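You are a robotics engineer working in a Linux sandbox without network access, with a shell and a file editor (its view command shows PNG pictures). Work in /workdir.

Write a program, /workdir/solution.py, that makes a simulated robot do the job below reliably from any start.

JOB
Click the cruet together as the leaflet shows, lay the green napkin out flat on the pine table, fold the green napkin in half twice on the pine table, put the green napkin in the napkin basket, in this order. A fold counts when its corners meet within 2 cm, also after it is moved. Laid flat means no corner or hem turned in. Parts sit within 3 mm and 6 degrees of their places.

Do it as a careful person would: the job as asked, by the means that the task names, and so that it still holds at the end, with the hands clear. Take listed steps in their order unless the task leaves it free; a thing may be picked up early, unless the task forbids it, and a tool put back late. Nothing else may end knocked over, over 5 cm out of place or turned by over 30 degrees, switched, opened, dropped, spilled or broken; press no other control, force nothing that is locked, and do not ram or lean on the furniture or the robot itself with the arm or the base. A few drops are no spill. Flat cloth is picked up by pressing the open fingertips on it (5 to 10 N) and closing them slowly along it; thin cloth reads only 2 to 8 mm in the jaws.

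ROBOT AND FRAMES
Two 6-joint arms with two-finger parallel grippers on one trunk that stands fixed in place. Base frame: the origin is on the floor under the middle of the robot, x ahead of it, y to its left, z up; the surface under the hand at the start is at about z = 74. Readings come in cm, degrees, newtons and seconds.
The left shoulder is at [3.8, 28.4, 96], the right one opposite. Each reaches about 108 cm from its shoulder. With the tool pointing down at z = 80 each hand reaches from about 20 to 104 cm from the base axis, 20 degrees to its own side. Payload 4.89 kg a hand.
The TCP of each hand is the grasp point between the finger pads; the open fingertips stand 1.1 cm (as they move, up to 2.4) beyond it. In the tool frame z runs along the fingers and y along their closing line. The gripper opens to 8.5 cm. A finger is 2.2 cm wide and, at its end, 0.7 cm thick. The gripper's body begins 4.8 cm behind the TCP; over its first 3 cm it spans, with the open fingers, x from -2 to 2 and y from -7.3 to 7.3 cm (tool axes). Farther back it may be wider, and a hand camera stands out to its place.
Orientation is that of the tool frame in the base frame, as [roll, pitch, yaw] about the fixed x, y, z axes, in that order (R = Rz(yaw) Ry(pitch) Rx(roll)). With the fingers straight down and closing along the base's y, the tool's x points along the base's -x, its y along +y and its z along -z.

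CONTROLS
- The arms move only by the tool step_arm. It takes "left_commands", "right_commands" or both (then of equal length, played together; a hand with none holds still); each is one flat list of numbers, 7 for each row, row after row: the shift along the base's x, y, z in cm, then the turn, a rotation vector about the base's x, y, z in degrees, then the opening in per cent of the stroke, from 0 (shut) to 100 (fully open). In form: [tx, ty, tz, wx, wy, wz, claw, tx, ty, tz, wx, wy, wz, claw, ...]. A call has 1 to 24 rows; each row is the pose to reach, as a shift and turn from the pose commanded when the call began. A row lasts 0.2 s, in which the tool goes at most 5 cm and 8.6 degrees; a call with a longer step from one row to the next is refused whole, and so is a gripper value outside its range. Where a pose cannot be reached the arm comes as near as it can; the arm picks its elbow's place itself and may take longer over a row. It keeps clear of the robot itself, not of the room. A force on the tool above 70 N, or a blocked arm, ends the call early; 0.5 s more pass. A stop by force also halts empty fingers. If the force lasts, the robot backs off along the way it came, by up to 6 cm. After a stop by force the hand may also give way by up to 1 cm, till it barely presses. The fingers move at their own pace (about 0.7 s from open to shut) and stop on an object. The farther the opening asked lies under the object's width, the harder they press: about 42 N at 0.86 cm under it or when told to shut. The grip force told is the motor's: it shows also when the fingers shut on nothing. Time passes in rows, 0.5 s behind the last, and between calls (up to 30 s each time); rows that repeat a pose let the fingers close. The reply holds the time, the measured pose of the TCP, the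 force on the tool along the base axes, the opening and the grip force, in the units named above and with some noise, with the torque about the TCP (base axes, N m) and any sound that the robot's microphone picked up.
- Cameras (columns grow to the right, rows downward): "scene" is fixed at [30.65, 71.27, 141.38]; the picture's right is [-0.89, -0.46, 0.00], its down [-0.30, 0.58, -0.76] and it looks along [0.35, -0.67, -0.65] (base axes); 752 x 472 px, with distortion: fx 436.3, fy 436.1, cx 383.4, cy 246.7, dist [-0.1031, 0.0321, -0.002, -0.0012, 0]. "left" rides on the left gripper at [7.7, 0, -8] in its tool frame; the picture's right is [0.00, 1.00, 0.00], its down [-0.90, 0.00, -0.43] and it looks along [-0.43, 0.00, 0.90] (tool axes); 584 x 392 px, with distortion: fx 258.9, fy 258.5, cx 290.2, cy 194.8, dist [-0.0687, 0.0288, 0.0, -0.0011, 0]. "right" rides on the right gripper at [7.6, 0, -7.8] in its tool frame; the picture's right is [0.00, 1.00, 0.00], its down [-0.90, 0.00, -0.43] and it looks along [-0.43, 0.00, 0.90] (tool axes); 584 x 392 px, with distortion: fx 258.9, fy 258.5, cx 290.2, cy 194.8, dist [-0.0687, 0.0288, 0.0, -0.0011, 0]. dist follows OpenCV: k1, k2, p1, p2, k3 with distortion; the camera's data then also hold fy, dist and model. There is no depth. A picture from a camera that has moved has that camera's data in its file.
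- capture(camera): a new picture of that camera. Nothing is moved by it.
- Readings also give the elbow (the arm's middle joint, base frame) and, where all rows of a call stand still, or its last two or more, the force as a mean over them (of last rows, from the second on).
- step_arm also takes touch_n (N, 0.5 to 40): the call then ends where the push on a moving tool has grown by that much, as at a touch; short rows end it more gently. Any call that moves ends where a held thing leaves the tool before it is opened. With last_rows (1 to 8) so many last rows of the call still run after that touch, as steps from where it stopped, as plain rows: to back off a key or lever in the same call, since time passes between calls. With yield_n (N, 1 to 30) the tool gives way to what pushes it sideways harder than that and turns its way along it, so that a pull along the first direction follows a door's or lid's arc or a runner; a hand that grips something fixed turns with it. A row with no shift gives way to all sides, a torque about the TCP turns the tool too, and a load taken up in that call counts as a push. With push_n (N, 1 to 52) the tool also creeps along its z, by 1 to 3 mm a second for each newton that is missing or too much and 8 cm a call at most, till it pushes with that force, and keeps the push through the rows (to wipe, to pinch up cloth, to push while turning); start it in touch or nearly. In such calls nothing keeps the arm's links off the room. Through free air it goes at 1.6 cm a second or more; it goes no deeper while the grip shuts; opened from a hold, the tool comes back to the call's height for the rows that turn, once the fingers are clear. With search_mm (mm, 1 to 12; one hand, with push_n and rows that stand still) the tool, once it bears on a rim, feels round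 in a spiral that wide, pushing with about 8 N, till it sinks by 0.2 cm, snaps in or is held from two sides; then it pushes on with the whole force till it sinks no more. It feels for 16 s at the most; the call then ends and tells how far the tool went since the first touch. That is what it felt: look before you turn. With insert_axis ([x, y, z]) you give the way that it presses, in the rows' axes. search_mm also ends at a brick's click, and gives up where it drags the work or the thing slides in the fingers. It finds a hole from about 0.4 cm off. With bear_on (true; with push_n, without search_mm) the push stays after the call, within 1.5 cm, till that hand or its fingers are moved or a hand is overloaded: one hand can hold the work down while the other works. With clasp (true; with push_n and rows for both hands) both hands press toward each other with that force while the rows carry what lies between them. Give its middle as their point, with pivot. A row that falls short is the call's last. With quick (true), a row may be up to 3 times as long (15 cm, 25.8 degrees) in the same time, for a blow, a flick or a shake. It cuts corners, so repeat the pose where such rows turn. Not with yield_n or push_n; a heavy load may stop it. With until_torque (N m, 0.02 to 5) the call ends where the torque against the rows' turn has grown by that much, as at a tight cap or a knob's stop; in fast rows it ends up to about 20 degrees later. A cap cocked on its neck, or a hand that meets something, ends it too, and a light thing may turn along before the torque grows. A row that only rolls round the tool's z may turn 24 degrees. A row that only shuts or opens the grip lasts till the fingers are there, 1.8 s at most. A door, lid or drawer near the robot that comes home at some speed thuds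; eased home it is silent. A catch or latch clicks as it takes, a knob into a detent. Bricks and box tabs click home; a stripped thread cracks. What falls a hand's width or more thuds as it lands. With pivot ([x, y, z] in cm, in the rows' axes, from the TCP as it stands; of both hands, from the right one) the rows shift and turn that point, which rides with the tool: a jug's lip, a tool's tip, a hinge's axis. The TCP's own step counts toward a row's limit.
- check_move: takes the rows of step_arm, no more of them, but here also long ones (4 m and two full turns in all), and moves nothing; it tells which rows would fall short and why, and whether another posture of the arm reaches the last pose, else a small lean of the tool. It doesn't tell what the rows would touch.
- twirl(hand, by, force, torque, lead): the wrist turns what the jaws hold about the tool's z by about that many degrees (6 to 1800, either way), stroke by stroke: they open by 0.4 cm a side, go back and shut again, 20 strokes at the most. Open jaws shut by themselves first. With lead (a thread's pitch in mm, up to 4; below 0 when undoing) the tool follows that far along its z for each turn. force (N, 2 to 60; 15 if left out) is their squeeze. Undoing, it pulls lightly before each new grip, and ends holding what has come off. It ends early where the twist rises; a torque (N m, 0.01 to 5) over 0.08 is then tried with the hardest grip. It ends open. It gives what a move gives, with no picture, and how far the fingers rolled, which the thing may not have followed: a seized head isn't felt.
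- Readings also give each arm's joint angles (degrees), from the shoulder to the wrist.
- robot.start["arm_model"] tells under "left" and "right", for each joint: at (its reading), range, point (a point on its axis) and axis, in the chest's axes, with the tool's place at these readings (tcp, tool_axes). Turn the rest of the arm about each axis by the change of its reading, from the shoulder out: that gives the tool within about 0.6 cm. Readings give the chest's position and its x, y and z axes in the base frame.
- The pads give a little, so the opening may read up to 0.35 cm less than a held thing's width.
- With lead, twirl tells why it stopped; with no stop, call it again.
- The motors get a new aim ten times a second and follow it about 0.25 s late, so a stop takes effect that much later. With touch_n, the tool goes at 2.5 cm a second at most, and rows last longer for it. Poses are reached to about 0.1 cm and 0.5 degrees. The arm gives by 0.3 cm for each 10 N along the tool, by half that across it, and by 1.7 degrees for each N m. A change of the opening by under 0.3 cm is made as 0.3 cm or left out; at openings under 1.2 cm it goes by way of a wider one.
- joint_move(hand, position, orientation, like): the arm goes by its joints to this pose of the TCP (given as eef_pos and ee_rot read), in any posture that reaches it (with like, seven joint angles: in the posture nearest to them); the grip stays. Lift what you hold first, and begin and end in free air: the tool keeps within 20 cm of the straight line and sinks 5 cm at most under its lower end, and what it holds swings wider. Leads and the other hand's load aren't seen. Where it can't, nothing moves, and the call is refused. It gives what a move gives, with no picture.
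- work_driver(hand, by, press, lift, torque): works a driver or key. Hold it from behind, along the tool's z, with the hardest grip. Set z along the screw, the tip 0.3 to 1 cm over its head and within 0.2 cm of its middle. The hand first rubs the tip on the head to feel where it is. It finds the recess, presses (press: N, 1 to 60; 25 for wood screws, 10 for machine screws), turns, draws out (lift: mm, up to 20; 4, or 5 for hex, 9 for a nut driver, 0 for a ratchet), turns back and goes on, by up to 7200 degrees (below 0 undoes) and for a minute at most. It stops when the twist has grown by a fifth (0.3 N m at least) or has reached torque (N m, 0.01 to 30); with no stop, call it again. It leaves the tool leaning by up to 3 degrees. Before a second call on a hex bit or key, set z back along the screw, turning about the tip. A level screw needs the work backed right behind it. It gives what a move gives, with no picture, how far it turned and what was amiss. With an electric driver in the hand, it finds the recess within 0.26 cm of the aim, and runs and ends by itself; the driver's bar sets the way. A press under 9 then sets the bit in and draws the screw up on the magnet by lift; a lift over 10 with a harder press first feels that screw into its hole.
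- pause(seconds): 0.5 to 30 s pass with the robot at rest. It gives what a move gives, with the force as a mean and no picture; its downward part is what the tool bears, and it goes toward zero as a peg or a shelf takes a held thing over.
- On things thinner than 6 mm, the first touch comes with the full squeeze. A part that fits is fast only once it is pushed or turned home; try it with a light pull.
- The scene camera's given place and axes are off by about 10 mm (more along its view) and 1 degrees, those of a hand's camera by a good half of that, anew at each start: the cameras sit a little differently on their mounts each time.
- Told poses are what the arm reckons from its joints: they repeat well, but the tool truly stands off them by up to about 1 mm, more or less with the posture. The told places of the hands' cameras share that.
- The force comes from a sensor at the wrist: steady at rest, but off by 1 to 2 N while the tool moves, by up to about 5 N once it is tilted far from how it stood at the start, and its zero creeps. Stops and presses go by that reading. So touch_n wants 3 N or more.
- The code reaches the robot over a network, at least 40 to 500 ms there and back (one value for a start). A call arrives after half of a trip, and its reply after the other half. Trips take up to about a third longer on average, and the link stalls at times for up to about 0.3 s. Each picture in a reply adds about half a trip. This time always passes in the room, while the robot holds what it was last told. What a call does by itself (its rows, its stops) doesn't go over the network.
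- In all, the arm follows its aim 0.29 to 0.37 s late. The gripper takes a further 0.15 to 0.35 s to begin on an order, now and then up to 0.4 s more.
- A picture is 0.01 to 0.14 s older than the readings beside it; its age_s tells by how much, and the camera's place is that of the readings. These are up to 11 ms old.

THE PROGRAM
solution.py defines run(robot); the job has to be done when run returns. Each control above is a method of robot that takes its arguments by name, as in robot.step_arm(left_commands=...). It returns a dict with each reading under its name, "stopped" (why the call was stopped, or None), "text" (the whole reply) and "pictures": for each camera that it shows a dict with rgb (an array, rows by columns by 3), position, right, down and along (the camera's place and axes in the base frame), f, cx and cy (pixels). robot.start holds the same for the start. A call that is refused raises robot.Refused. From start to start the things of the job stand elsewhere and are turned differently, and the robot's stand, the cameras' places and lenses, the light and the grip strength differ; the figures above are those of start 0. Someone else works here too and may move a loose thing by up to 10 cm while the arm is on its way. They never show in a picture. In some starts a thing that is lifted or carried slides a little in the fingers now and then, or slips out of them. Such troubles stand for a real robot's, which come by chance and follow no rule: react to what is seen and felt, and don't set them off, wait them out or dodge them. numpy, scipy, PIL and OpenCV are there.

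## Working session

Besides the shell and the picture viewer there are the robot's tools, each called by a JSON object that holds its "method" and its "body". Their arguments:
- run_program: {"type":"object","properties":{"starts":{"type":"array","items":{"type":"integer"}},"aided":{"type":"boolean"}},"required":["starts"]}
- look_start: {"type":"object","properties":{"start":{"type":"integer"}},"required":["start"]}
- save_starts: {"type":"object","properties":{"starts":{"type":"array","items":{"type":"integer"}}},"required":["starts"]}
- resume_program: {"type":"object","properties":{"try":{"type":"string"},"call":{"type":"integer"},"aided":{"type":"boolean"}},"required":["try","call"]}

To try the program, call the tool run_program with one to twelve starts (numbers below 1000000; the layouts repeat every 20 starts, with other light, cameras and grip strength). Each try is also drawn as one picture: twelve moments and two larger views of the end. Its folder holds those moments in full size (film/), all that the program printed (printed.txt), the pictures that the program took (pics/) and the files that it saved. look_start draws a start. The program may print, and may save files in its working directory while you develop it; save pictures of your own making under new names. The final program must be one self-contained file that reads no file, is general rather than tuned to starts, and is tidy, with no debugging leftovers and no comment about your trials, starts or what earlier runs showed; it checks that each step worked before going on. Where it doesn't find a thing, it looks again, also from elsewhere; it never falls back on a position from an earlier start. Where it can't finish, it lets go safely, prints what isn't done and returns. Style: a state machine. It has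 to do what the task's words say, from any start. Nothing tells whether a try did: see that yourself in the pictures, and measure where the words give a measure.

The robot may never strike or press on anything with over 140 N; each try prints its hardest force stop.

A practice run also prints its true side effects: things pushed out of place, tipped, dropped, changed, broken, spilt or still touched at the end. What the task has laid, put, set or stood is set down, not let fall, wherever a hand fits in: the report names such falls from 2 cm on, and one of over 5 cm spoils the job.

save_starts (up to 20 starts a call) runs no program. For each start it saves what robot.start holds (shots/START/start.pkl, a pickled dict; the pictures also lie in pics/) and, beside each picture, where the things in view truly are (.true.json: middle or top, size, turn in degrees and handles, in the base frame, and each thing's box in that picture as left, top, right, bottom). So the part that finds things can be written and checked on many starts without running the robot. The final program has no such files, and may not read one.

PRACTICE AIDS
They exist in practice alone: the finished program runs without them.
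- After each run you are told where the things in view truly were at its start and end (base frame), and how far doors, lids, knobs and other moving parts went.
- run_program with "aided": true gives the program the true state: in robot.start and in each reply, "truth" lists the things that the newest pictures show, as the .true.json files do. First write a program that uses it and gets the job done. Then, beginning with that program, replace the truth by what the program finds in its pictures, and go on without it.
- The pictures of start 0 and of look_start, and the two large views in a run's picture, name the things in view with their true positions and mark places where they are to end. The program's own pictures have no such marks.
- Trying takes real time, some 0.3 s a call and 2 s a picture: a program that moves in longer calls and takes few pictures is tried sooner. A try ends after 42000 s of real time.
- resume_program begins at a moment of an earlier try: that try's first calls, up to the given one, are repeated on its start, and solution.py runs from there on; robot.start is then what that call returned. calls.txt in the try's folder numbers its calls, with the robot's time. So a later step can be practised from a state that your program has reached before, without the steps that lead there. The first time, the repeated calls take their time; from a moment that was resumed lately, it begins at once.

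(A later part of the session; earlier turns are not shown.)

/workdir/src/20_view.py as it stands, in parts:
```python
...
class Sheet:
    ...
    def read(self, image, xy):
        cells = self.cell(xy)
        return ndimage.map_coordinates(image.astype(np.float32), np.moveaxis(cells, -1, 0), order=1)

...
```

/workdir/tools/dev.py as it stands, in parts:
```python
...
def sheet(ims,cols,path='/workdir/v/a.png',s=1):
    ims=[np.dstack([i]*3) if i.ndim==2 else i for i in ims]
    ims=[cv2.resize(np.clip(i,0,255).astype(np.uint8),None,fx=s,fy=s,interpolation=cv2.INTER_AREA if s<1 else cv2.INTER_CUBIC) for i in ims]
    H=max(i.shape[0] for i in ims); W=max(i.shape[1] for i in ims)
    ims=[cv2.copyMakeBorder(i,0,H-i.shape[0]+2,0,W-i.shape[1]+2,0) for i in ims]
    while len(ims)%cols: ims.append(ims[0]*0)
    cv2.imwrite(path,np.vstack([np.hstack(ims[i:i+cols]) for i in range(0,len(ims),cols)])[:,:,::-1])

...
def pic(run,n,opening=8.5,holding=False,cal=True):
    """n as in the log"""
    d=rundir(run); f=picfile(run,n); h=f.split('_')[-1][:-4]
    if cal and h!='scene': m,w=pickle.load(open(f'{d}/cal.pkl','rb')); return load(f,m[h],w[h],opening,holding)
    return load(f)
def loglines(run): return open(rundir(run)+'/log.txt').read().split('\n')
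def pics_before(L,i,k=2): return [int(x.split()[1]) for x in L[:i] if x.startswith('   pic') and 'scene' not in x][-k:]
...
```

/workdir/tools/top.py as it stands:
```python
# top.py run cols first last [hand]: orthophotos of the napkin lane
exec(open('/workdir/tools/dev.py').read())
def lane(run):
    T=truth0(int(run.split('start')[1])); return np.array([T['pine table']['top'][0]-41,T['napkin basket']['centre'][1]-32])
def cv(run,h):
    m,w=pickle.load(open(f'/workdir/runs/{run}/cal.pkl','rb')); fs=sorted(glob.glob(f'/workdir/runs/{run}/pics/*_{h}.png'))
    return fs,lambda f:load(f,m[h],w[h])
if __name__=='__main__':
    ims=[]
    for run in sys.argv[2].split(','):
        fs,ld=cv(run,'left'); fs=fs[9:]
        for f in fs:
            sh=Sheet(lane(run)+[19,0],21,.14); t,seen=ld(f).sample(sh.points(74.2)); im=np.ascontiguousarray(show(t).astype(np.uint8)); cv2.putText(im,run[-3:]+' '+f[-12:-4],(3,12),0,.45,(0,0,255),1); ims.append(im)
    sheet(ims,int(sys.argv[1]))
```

```bash
cd /workdir; cat tools/dev.py; ls runs 2>/dev/null | tail -20; ls
```

```text
import sys,glob,json,os,types,pickle,numpy as np,cv2
_s=''.join(open(m).read() for m in sorted(glob.glob('/workdir/src/[0-9][0-9]_*.py'))).replace("open('log.txt', 'w')","__import__('sys').stdout if __import__('os').environ.get('V') else open('/dev/null','w')")
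exec(compile(_s,'sol','exec'),globals())
def load(path,mount=np.zeros(6),wood=np.zeros(3),opening=8.5,holding=False):
    d=json.load(open(path.replace('.png','.json'))); d['rgb']=cv2.imread(path)[:,:,::-1].copy()
    return View(d,mount,wood,opening,holding)
def truth0(i):
    th={}
    for c in ('scene','left','right'):
        for t in json.load(open(f'/workdir/shots/{i%20}/pics/000_{c}.true.json'))['things']: th[t['name']]=t
    return th
def sheet(ims,cols,path='/workdir/v/a.png',s=1):
    ims=[np.dstack([i]*3) if i.ndim==2 else i for i in ims]
    ims=[cv2.resize(np.clip(i,0,255).astype(np.uint8),None,fx=s,fy=s,interpolation=cv2.INTER_AREA if s<1 else cv2.INTER_CUBIC) for i in ims]
    H=max(i.shape[0] for i in ims); W=max(i.shape[1] for i in ims)
    ims=[cv2.copyMakeBorder(i,0,H-i.shape[0]+2,0,W-i.shape[1]+2,0) for i in ims]
    while len(ims)%cols: ims.append(ims[0]*0)
    cv2.imwrite(path,np.vstack([np.hstack(ims[i:i+cols]) for i in range(0,len(ims),cols)])[:,:,::-1])

np.set_printoptions(precision=2,suppress=True,linewidth=200)
def show(tone,wood=np.log([225,180,115])): return np.clip(np.exp(tone+wood)-6,0,255)[::-1,::-1]
def heat(m,lo=0,hi=1): return cv2.applyColorMap(np.clip((np.asarray(m,float)[::-1,::-1]-lo)/(hi-lo)*255,0,255).astype(np.uint8),cv2.COLORMAP_VIRIDIS)[:,:,::-1]
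def views(run,h):
    m,w=pickle.load(open('/workdir/v/cal.pkl','rb'))[run,h]
    return [load(f,m,w) for f in sorted(glob.glob(f'/workdir/runs/{run}/pics/*_{h}.png'))]
RUNS=[(f'012_start{i}',i) for i in (3,21,22,24,25,26,27,38)]
def rundir(r): return glob.glob(f'/workdir/runs/{r}*')[0]
def pic(run,n,opening=8.5,holding=False,cal=True):
    """n as in the log"""
    d=rundir(run); f=picfile(run,n); h=f.split('_')[-1][:-4]
    if cal and h!='scene': m,w=pickle.load(open(f'{d}/cal.pkl','rb')); return load(f,m[h],w[h],opening,holding)
    return load(f)
def loglines(run): return open(rundir(run)+'/log.txt').read().split('\n')
def pics_before(L,i,k=2): return [int(x.split()[1]) for x in L[:i] if x.startswith('   pic') and 'scene' not in x][-k:]
def picfile(run,n):
    ns=[int(x.split()[1]) for x in loglines(run) if x.startswith('   pic')]
    fs=sorted((f for f in glob.glob(rundir(run)+'/pics/*.png') if not f.split('/')[-1].startswith('000')),key=lambda f:int(f.split('/')[-1].split('_')[0]))
    return fs[len(fs)-len(ns)+ns.index(n)]
def topview(v,sh,z=74.3,O=None):
    t,seen=v.sample(sh.points(z)); im=np.ascontiguousarray(np.clip(np.exp(t+np.log([200,160,105]))-6,0,255).astype(np.uint8)); im[~seen]//=3
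    if O is not None:
        for p in sh.cell(O.points): cv2.circle(im,(int(p[1]),int(p[0])),1,(0,0,255),-1)
    return im[::-1,::-1]
def edge_of(run): return truth0(int(run.split('start')[1]))['pine table']['top'][0]-41
034_start3
035_start3
036_start3
037_start4
038_start3
039_start3
040_start3
041_start3
042_start60
042_start61
042_start62
042_start64
042_start67
042_start68
042_start69
042_start70
042_start74
042_start76
042_start78
042_start79
pics
runs
shots
solution.py
src
start0
tools
v
```

```bash
cd /workdir && cat tools/nl.sh; for s in 60 67; do echo == $s; tools/nl.sh 042_start$s | cut -c1-230 | tail -62; done
```

```text
sed -n '/STATE begin_napkin/,$p' runs/$1*/log.txt | grep -v '^box' | grep -v '^   pic' | grep -v '^#' | grep -v '^STAGE1' | grep -v '^LAY ' | grep -v 'STATE check_flat' | sed 's/ lane .*//; s/ d \[\(.*\), \(.*\), \(.*\), \(.*\), \(.*\), \(.*\)\]/ d \1..\6/; s/, / /g' | cut -c1-170
== 60
== 67bash: tools/nl.sh: Permission denied
bash: tools/nl.sh: Permission denied
```

```bash
cd /workdir && chmod +x tools/nl.sh; for s in 60 67; do echo == $s; tools/nl.sh 042_start$s | sed -n '/STATE fold_once/,$p' ; done
```

```text
== 60
STATE fold_once 562.0 296
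SIGHT left -14.75 14.55 29.3 -0.1 [22.17 13.0]
SIGHT right -14.9 14.45 29.35 -0.22 [21.76 -13.1]
PINCH {'left': 0.2 'right': 0.2} [36.5 36.8] 
NAP gathered [[9.4 14.9 0.1] [35.0 14.5 0.1] [34.4 -15.4 0.1] [9.3 -14.3 0.1]] top 2.8 open 0.89 d 25.1..39.3
NAP laid [[-1.5 -7.8 -0.5] [-1.5 -7.9 -0.6] [28.3 -7.4 0.1] [27.4 -7.6 0.1]] top 2.3 open 0.5 d 0.1..29.8
NAP released [[-1.5 -7.8 -0.5] [-1.4 -7.9 -0.6] [28.3 -7.4 0.1] [27.4 -7.6 0.1]] top 1.7 open 0.51 d 0.2..29.8
NAP seen [[-1.5 -7.8 -0.5] [-1.4 -7.9 -0.6] [28.3 -7.4 0.1] [27.4 -7.6 0.1]] top 1.7 open 0.51 d 0.2..29.8
FOLDED? [29.24 14.37] [29.47 14.9] 0.97
STATE check_overhang 603.2 317
OVERHANG [1.53 1.41]
FOLDED? [29.24 14.37] [29.47 14.9] 0.97
STATE fold_again 603.2 317
NAP under [[-1.5 -7.8 -0.5] [-1.4 -7.9 -0.6] [28.3 -7.4 0.1] [27.4 -7.6 0.1]] top 1.7 open 0.51 d 0.2..29.8
NAP raised [[-1.0 -7.6 1.9] [-1.0 -7.7 1.8] [28.3 -7.4 0.1] [27.4 -7.6 0.1]] top 2.0 open 0.51 d 0.1..29.4
PINCH {'left': 0.2 'right': 0.2} [36.6 35.9] 
NAP gathered [[-0.9 -7.7 2.2] [-0.9 -7.7 2.1] [28.2 -7.4 0.1] [27.4 -7.6 0.1]] top 2.6 open 0.51 d 0.1..29.2
NAP top [[14.2 -6.9 13.7] [14.2 -6.9 13.8] [0.2 -8.8 0.9] [0.5 -8.5 0.7]] top 14.2 open 0.3 d 0.1..19.1
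END [-0.59 -1.27] 2.6 2.99
NAP laid [[1.9 -8.2 2.6] [1.9 -8.2 2.6] [1.0 -9.0 0.8] [1.4 -8.8 0.5]] top 3.2 open 0.28 d 0.0..2.2
NAP released [[1.1 -8.4 0.4] [0.7 -8.4 0.4] [0.9 -9.0 0.3] [1.3 -8.8 0.2]] top 1.3 open 0.28 d 0.4..0.7
NAP seen [[1.1 -8.4 0.4] [0.7 -8.4 0.4] [0.9 -9.0 0.3] [1.3 -8.8 0.2]] top 1.3 open 0.28 d 0.4..0.7
FOLDED? [14.84 14.64] [15.08 15.18] 0.97
STATE check_overhang 648.6 343
OVERHANG [1.05 -0.53]
FOLDED? [14.84 14.64] [15.08 15.18] 0.97
STATE push_to_edge 648.6 343
NAP pushed [[-1.1 -7.6 0.4] [-1.4 -7.5 0.3] [-1.2 -8.1 0.3] [-0.9 -8.0 0.2]] top 1.9 open 0.27 d 0.3..0.7
NAP seen [[-1.1 -7.6 0.4] [-1.4 -7.5 0.3] [-1.3 -8.1 0.3] [-0.9 -8.0 0.2]] top 1.4 open 0.28 d 0.3..0.7
STATE check_overhang 663.7 351
OVERHANG [2.16 1.43]
FOLDED? [14.57 14.68] [14.78 15.2] 0.97
STATE push_to_edge 663.7 351
NAP pushed [[-1.8 -7.1 -0.2] [-2.1 -7.1 -0.5] [-2.0 -7.7 -0.6] [-1.6 -7.3 -0.6]] top 1.7 open 0.27 d 0.4..0.7
NAP seen [[-1.9 -7.1 -0.2] [-2.1 -7.1 -0.6] [-2.0 -7.6 -0.7] [-1.6 -7.3 -0.6]] top 1.3 open 0.26 d 0.4..0.7
STATE check_overhang 678.6 359
OVERHANG [2.13 2.01]
FOLDED? [14.18 14.76] [14.39 15.05] 0.98
STATE stow 678.6 359
NAP under [[-1.6 -7.1 -0.4] [-1.8 -7.0 -0.6] [-1.7 -7.7 -0.5] [-1.5 -7.2 -0.6]] top 1.3 open 0.26 d 0.2..0.7
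NAP raised [[-0.9 -7.0 2.3] [-1.1 -6.9 2.4] [-1.0 -7.5 2.3] [-0.8 -7.3 1.7]] top 3.4 open 0.25 d 0.2..0.9
PINCH {'left': 0.27 'right': 0.31} [36.7 36.9] 
NAP gathered [[-1.0 -7.1 2.7] [-1.2 -7.0 2.8] [-1.1 -7.6 2.6] [-0.8 -7.4 2.1]] top 2.9 open 0.25 d 0.2..0.9
NAP top [[12.6 -6.9 14.4] [12.5 -6.8 14.7] [12.5 -7.4 14.5] [12.4 -7.2 14.0]] top 15.0 open 0.05 d 0.3..0.8
LEFT BEHIND 0.0
NAP over [[5.9 26.3 23.4] [5.9 26.4 23.7] [5.8 25.9 23.4] [5.8 26.1 23.0]] top 23.9 open 0.05 d 0.3..0.8
NAP laid [[17.2 25.8 3.7] [17.2 25.9 3.9] [17.1 25.3 3.6] [17.0 25.6 3.3]] top 4.2 open 0.22 d 0.2..0.7
NAP released [[20.2 25.7 0.6] [20.2 25.8 0.7] [19.9 25.3 0.7] [18.9 25.4 0.8]] top 2.1 open 0.27 d 0.1..1.4
NAP seen [[20.2 25.7 0.6] [20.2 25.8 0.7] [19.9 25.3 0.7] [18.9 25.4 0.8]] top 2.1 open 0.27 d 0.1..1.4
FOLDED? [14.57 14.88] [14.84 15.23] 0.97
== 67
STATE fold_once 522.9 281
SIGHT left -14.95 14.4 29.35 -0.27 [22.51 13.03]
SIGHT right -14.85 14.25 29.1 -0.3 [21.81 -13.17]
PINCH {'left': 0.2 'right': 0.2} [37.2 38.0] 
NAP gathered [[9.7 -14.3 0.1] [9.9 14.9 0.4] [35.5 14.5 0.1] [34.4 -15.0 0.1]] top 2.5 open 0.87 d 24.7..38.7
NAP laid [[27.7 3.3 0.2] [-1.5 2.7 0.4] [-1.9 2.8 -0.8] [27.7 2.9 0.1]] top 2.3 open 0.49 d 0.4..29.6
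NAP released [[27.7 3.4 0.2] [-1.5 2.7 0.4] [-1.7 2.7 -1.0] [27.6 2.9 0.1]] top 0.5 open 0.51 d 0.5..29.4
NAP seen [[27.7 3.4 0.2] [-1.5 2.7 0.4] [-1.7 2.7 -1.0] [27.6 2.9 0.1]] top 0.5 open 0.51 d 0.5..29.4
FOLDED? [29.07 14.37] [29.36 14.78] 0.97
STATE check_overhang 570.1 301
OVERHANG [1.7 1.18]
FOLDED? [29.07 14.37] [29.36 14.78] 0.97
STATE fold_again 570.1 301
NAP under [[27.7 3.4 0.2] [-1.4 2.7 0.5] [-1.6 2.7 -1.0] [27.6 2.9 0.1]] top 0.5 open 0.51 d 0.5..29.3
NAP raised [[27.7 3.4 0.2] [-0.8 2.9 2.2] [-1.3 2.9 2.1] [27.7 2.9 0.1]] top 2.2 open 0.51 d 0.5..29.1
PINCH {'left': 0.2 'right': 0.2} [38.0 36.9] 
NAP gathered [[26.9 3.6 0.2] [-1.2 2.9 2.6] [-1.3 2.9 2.6] [27.0 3.2 0.1]] top 2.7 open 0.5 d 0.1..28.4
NAP top [[-0.2 3.0 0.1] [14.2 3.9 14.3] [14.2 3.9 14.5] [-0.3 2.7 0.2]] top 14.5 open 0.29 d 0.2..20.4
END [-0.88 10.1] 2.6 1.4
NAP laid [[-0.2 3.0 0.1] [1.0 3.2 3.2] [0.9 3.2 3.2] [-0.3 2.7 0.2]] top 3.5 open 0.26 d 0.1..3.3
NAP released [[-0.2 3.0 0.1] [-1.2 3.1 0.6] [-1.5 3.2 0.1] [-0.4 2.7 0.2]] top 1.6 open 0.27 d 0.4..1.3
NAP seen [[-0.2 2.9 0.1] [-1.2 3.0 0.6] [-1.5 3.1 0.1] [-0.4 2.6 0.2]] top 1.6 open 0.27 d 0.4..1.3
FOLDED? [14.82 14.63] [15.0 15.08] 0.98
STATE check_overhang 615.1 327
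OVERHANG [1.79 1.19]
FOLDED? [14.82 14.63] [15.0 15.08] 0.98
STATE push_to_edge 615.1 327
NAP pushed [[-0.3 2.8 0.1] [-1.3 2.8 0.6] [-1.5 2.9 0.1] [-0.4 2.5 0.2]] top 2.3 open 0.26 d 0.3..1.2
NAP seen [[-0.3 2.9 0.1] [-1.3 2.9 0.6] [-1.5 3.0 0.1] [-0.4 2.6 0.2]] top 1.8 open 0.27 d 0.3..1.2
STATE check_overhang 629.7 335
OVERHANG [2.03 1.31]
FOLDED? [14.6 14.65] [14.9 15.02] 0.97
STATE push_to_edge 629.7 335
NAP pushed [[-0.8 2.9 0.0] [-1.9 2.9 0.5] [-2.1 3.0 0.1] [-1.0 2.6 0.2]] top 2.3 open 0.26 d 0.4..1.3
NAP seen [[-0.9 2.9 0.0] [-1.9 2.9 0.5] [-2.1 3.0 0.1] [-1.0 2.6 0.2]] top 1.8 open 0.27 d 0.4..1.2
STATE check_overhang 644.5 343
OVERHANG [2.36 1.89]
FOLDED? [14.44 14.65] [14.66 15.04] 0.97
STATE stow 644.5 343
NAP under [[-0.9 2.9 0.0] [-1.9 3.0 0.5] [-2.1 3.0 0.1] [-1.0 2.6 0.2]] top 1.8 open 0.27 d 0.4..1.2
NAP raised [[-0.6 3.1 1.2] [-1.1 3.2 2.7] [-1.6 3.2 2.4] [-0.7 2.7 1.4]] top 3.0 open 0.26 d 0.5..1.6
PINCH {'left': 0.32 'right': 0.36} [11.5 12.2] 
NAP gathered [[-0.6 3.1 1.9] [-1.3 3.1 3.2] [-1.4 3.2 3.2] [-0.7 2.7 2.1]] top 3.7 open 0.23 d 0.1..1.5
NAP top [[12.3 3.6 13.8] [12.5 3.6 15.1] [12.5 3.7 15.3] [12.4 3.2 14.0]] top 15.5 open 0.06 d 0.2..1.5
LEFT BEHIND 0.0
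NAP over [[6.3 26.5 22.8] [6.5 26.5 24.1] [6.4 26.6 24.3] [6.3 26.1 23.0]] top 24.4 open 0.06 d 0.2..1.5
NAP laid [[17.6 25.8 2.9] [18.1 25.8 4.1] [18.1 25.9 4.3] [17.7 25.5 3.0]] top 4.4 open 0.23 d 0.2..1.5
NAP released [[19.0 25.6 0.9] [21.0 25.7 0.6] [21.0 25.7 0.7] [19.2 25.3 0.8]] top 2.3 open 0.28 d 0.1..2.0
NAP seen [[19.0 25.6 0.9] [21.0 25.7 0.6] [21.0 25.7 0.7] [19.2 25.3 0.8]] top 2.3 open 0.28 d 0.1..2.0
FOLDED? [14.68 14.54] [14.84 15.02] 0.98
```

```bash
cd /workdir && tools/nl.sh 042_start78 | grep -n -E 'STATE|SIGHT|FOLDED|FLAT|LYING|OVERH' | tail -32; cat tools/clothset.py; grep -n -B3 SIGHT runs/042_start78/log.txt | grep pic
```

```text
59:FLAT? 0.26 [20.24 11.18] sides [12.05 17.64 9.89 21.62] off [9.24 10.73 11.1 9.89]
60:STATE lay_out 601.9 348
66:FLAT? 0.39 [11.96 27.31] sides [24.05 11.94 26.53 15.25] off [8.73 8.47 6.84 7.49]
67:STATE lay_out 660.9 373
73:FLAT? 0.52 [15.99 28.24] sides [25.56 12.68 28.76 22.18] off [8.67 7.73 2.1 4.9]
74:STATE lay_out 707.9 395
80:FLAT? 0.66 [28.24 20.06] sides [19.51 24.93 22.0 28.73] off [4.46 3.64 5.11 4.93]
81:STATE lay_out 758.2 417
87:FLAT? 0.95 [29.03 29.07] sides [28.59 28.47 29.05 29.22] off [0.61 0.08 0.08 0.16]
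88:LYING [0.97 0.95 0.97 0.94] 74.2
89:STATE fold_once 803.2 439
90:SIGHT left -14.85 16.0 30.85 0.58 [22.92 10.82]
91:SIGHT right -14.75 14.1 28.85 -0.32 [22.18 -15.22]
97:FOLDED? [29.68 14.48] [30.01 14.91] 0.96
98:STATE check_overhang 846.4 460
99:OVERHANG [1.53 1.64]
100:FOLDED? [29.68 14.48] [30.01 14.91] 0.96
101:STATE fold_again 846.4 460
111:FOLDED? [14.62 14.42] [15.3 15.22] 0.92
112:STATE check_overhang 889.8 486
113:OVERHANG [1.91 1.26]
114:FOLDED? [14.62 14.42] [15.3 15.22] 0.92
115:STATE push_to_edge 889.8 486
118:STATE check_overhang 903.6 494
119:OVERHANG [2.04 1.11]
120:FOLDED? [14.49 14.39] [15.1 15.2] 0.92
121:STATE push_to_edge 903.6 494
124:STATE check_overhang 918.2 502
125:OVERHANG [2.26 1.98]
126:FOLDED? [14.23 14.38] [14.98 15.26] 0.91
127:STATE stow 918.2 502
138:FOLDED? [14.46 14.48] [15.74 14.79] 0.91
# pairs of calibrated views of the napkin with truth, from the runs' logs
exec(open('/workdir/tools/top.py').read().split("if __name__")[0])
import re,ast
def cases(run):
    m,w=pickle.load(open(f'/workdir/runs/{run}/cal.pkl','rb')); out=[]; pics=[]
    fs={h:sorted(glob.glob(f'/workdir/runs/{run}/pics/*_{h}.png'))[1:] for h in HANDS}; k={h:0 for h in HANDS}
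    for l in open(f'/workdir/runs/{run}/log.txt'):
        if l.startswith('   pic'):
            h=l.split()[2]
            if h in HANDS and k[h]<len(fs[h]): pics.append((h,fs[h][k[h]])); k[h]+=1
        elif l.startswith('NAP') and pics:
            c=np.array(ast.literal_eval(l[l.index('[['):l.index(']]')+2])); op=float(l.split('open')[1].split()[0])
            out.append(dict(run=run,tag=l.split()[1],views=[(f,m[h],w[h]) for h,f in pics],c=c+[*lane(run),74],open=op,o=lane(run))); pics=[]
        elif l.startswith('#'): pics=[]
    return out
def vs(case): return [load(*v) for v in case['views']]
404-   pic 281 left
406-   pic 282 right
662-   pic 442 left
664-   pic 443 right
```

```bash
cd /workdir && tools/nl.sh 042_start78 | sed -n '1,58p' | cut -c1-150; cat > /tmp/a.py <<'E'
exec(open('/workdir/tools/dev.py').read())
run='042_start78'
ims=[]
for n in (281,282,442,443):
    v=pic(run,n,5.2); ims.append(v.rgb)
L=loglines(run)
for i,l in enumerate(L):
    if l.startswith('FOLDED'):
        ns=pics_before(L,i); print(ns,l)
        if len(ims)<6: ims+= [pic(run,n).rgb for n in ns]
sheet(ims,2)
E
python3 /tmp/a.py
```

```text
STATE begin_napkin 339.9 212
NAP seen [[25.8 17.0 0.8] [21.8 6.0 0.1] [20.5 7.3 3.1] [2.8 14.6 1.2]] top 5.2 open 0.33 d 3.5..23.1
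STATE lay_out 343.6 215
STATE shake_out 343.6 215
PINCH {'left': 0.2} [44.0] 
TRAIL ['left']
NAP seen [[30.5 -0.0 0.1] [34.4 -4.3 0.1] [33.7 -8.2 0.1] [13.3 5.3 0.1]] top 4.6 open 0.41 d 4.0..24.5
FLAT? 0.38 [23.83 14.54] sides [16.09 19.79 11.57 22.17] off [10.4 7.92 11.91 7.16]
STATE lay_out 374.8 230
GRIPS 33.96 1.0 0.63 [[16.0 2.7 28] [30.0 -7.4 97]]
PINCH {'left': 0.2 'right': 0.2} [43.5 43.5] 
STRETCH 18.43 2.8
NAP held [[30.9 14.8 0.1] [30.5 -14.6 0.1] [2.1 -10.9 0.1] [3.9 8.9 0.0]] top 2.8 open 0.89 d 19.9..38.6
NAP seen [[30.8 14.8 0.1] [30.7 -14.4 0.1] [2.1 -14.9 0.1] [4.0 13.0 0.1]] top 0.9 open 0.99 d 26.9..41.3
FLAT? 0.94 [28.97 28.95] sides [29.38 28.02 28.75 26.68] off [0.28 0.75 0.41 1.9]
LYING [0.98 0.98 0.98 0.97] 74.1
NAP seen [[30.8 14.8 0.1] [30.7 -14.4 0.1] [2.1 -14.9 0.1] [3.8 13.0 0.1]] top 0.9 open 0.99 d 27.1..41.3
FLAT? 0.93 [28.8 28.86] sides [29.18 27.95 28.77 26.72] off [0.23 0.7 0.44 1.66]
LYING [0.94 0.97 0.94 0.9] 74.1
NAP seen [[30.8 14.8 0.1] [30.7 -14.4 0.1] [2.1 -14.9 0.1] [3.8 13.0 0.1]] top 0.9 open 0.99 d 27.1..41.3
FLAT? 0.95 [28.92 28.9] sides [28.17 27.95 28.74 29.19] off [0.13 0.86 0.26 0.86]
LYING [0.94 0.96 0.93 0.91] 74.1
STATE fold_once 463.6 278
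SIGHT left -14.6 15.95 30.55 0.68 [15.68 12.88]
SIGHT right -14.05 14.75 28.8 0.35 [16.42 -13.07]
PINCH {'left': 0.2 'right': 0.2} [43.5 44.3] 
NAP gathered [[28.6 15.1 0.1] [29.0 -14.3 0.1] [3.9 -14.9 0.1] [5.1 13.0 0.1]] top 2.5 open 0.86 d 23.6..38.9
NAP laid [[-1.8 -7.9 -0.8] [27.4 -8.1 0.1] [27.9 -8.2 0.2] [-1.5 -8.0 -0.6]] top 2.2 open 0.49 d 0.4..29.7
NAP released [[-1.5 -7.9 -1.2] [27.4 -8.1 0.1] [27.9 -8.2 0.2] [-1.3 -7.8 -0.9]] top 0.7 open 0.51 d 0.4..29.4
NAP seen [[-1.5 -7.9 -1.2] [27.4 -8.1 0.1] [27.9 -8.2 0.2] [-1.3 -7.8 -0.9]] top 0.7 open 0.51 d 0.4..29.4
FOLDED? [29.13 14.62] [29.63 15.07] 0.96
STATE check_overhang 506.5 299
OVERHANG [1.57 1.9]
FOLDED? [29.13 14.62] [29.63 15.07] 0.96
STATE fold_again 506.5 299
NAP under [[-1.3 -7.9 -1.2] [27.4 -8.1 0.1] [27.9 -8.2 0.2] [-1.2 -7.7 -0.9]] top 0.7 open 0.51 d 0.4..29.2
NAP raised [[-1.3 -7.7 1.9] [27.4 -8.1 0.1] [27.9 -8.2 0.2] [-1.3 -7.6 2.0]] top 2.2 open 0.51 d 0.1..29.3
PINCH {'left': 0.2 'right': 0.2} [43.3 43.9] 
NAP gathered [[-1.2 -7.7 2.5] [27.2 -8.1 0.1] [27.6 -8.2 0.2] [-1.2 -7.7 2.6]] top 2.6 open 0.51 d 0.1..28.9
NAP top [[14.2 -6.9 14.3] [0.6 -9.4 0.5] [0.6 -10.2 0.1] [14.3 -6.8 14.3]] top 14.3 open 0.3 d 0.1..20.0
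END [-0.58 -2.26] 2.6 4.58
NAP laid [[2.1 -8.8 3.0] [0.5 -9.4 0.5] [0.5 -10.2 0.1] [2.1 -8.7 3.1]] top 3.1 open 0.26 d 0.1..3.7
NAP released [[0.4 -9.2 0.5] [0.5 -9.4 0.5] [0.5 -10.2 0.1] [0.6 -9.2 0.7]] top 1.7 open 0.27 d 0.2..1.2
NAP seen [[0.2 -9.1 0.2] [0.5 -9.4 0.2] [0.5 -10.2 0.1] [0.4 -9.2 0.3]] top 1.5 open 0.27 d 0.2..1.1
FOLDED? [14.61 15.0] [14.8 15.48] 0.97
STATE check_overhang 551.8 325
OVERHANG [1.19 -0.07]
FOLDED? [14.61 15.0] [14.8 15.48] 0.97
STATE push_to_edge 551.8 325
NAP pushed [[-0.4 -9.2 0.2] [-0.2 -9.6 0.2] [-0.2 -10.3 0.1] [-0.3 -9.3 0.3]] top 2.5 open 0.26 d 0.2..1.1
NAP seen [[-0.4 -9.2 0.2] [-0.2 -9.6 0.2] [-0.2 -10.3 0.1] [-0.3 -9.3 0.3]] top 1.9 open 0.27 d 0.2..1.1
STATE check_overhang 566.1 333
OVERHANG [2.09 0.7]
FOLDED? [14.39 15.12] [14.68 16.77] 0.91
STATE shake_out 566.1 333
PINCH {'right': 0.17} [42.8] 
TRAIL ['right']
NAP seen [[14.4 -0.3 0.5] [22.8 5.8 0.1] [25.7 -5.4 0.1] [32.8 -6.9 0.1]] top 3.7 open 0.3 d 7.3..19.6
[298, 299] FOLDED? [29.13, 14.62] [29.63, 15.07] 0.96
[298, 299] FOLDED? [29.13, 14.62] [29.63, 15.07] 0.96
[324, 325] FOLDED? [14.61, 15.0] [14.8, 15.48] 0.97
[324, 325] FOLDED? [14.61, 15.0] [14.8, 15.48] 0.97
[332, 333] FOLDED? [14.39, 15.12] [14.68, 16.77] 0.91
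[459, 460] FOLDED? [29.68, 14.48] [30.01, 14.91] 0.96
[459, 460] FOLDED? [29.68, 14.48] [30.01, 14.91] 0.96
[485, 486] FOLDED? [14.62, 14.42] [15.3, 15.22] 0.92
[485, 486] FOLDED? [14.62, 14.42] [15.3, 15.22] 0.92
[493, 494] FOLDED? [14.49, 14.39] [15.1, 15.2] 0.92
[501, 502] FOLDED? [14.23, 14.38] [14.98, 15.26] 0.91
[530, 531] FOLDED? [14.46, 14.48] [15.74, 14.79] 0.91
```

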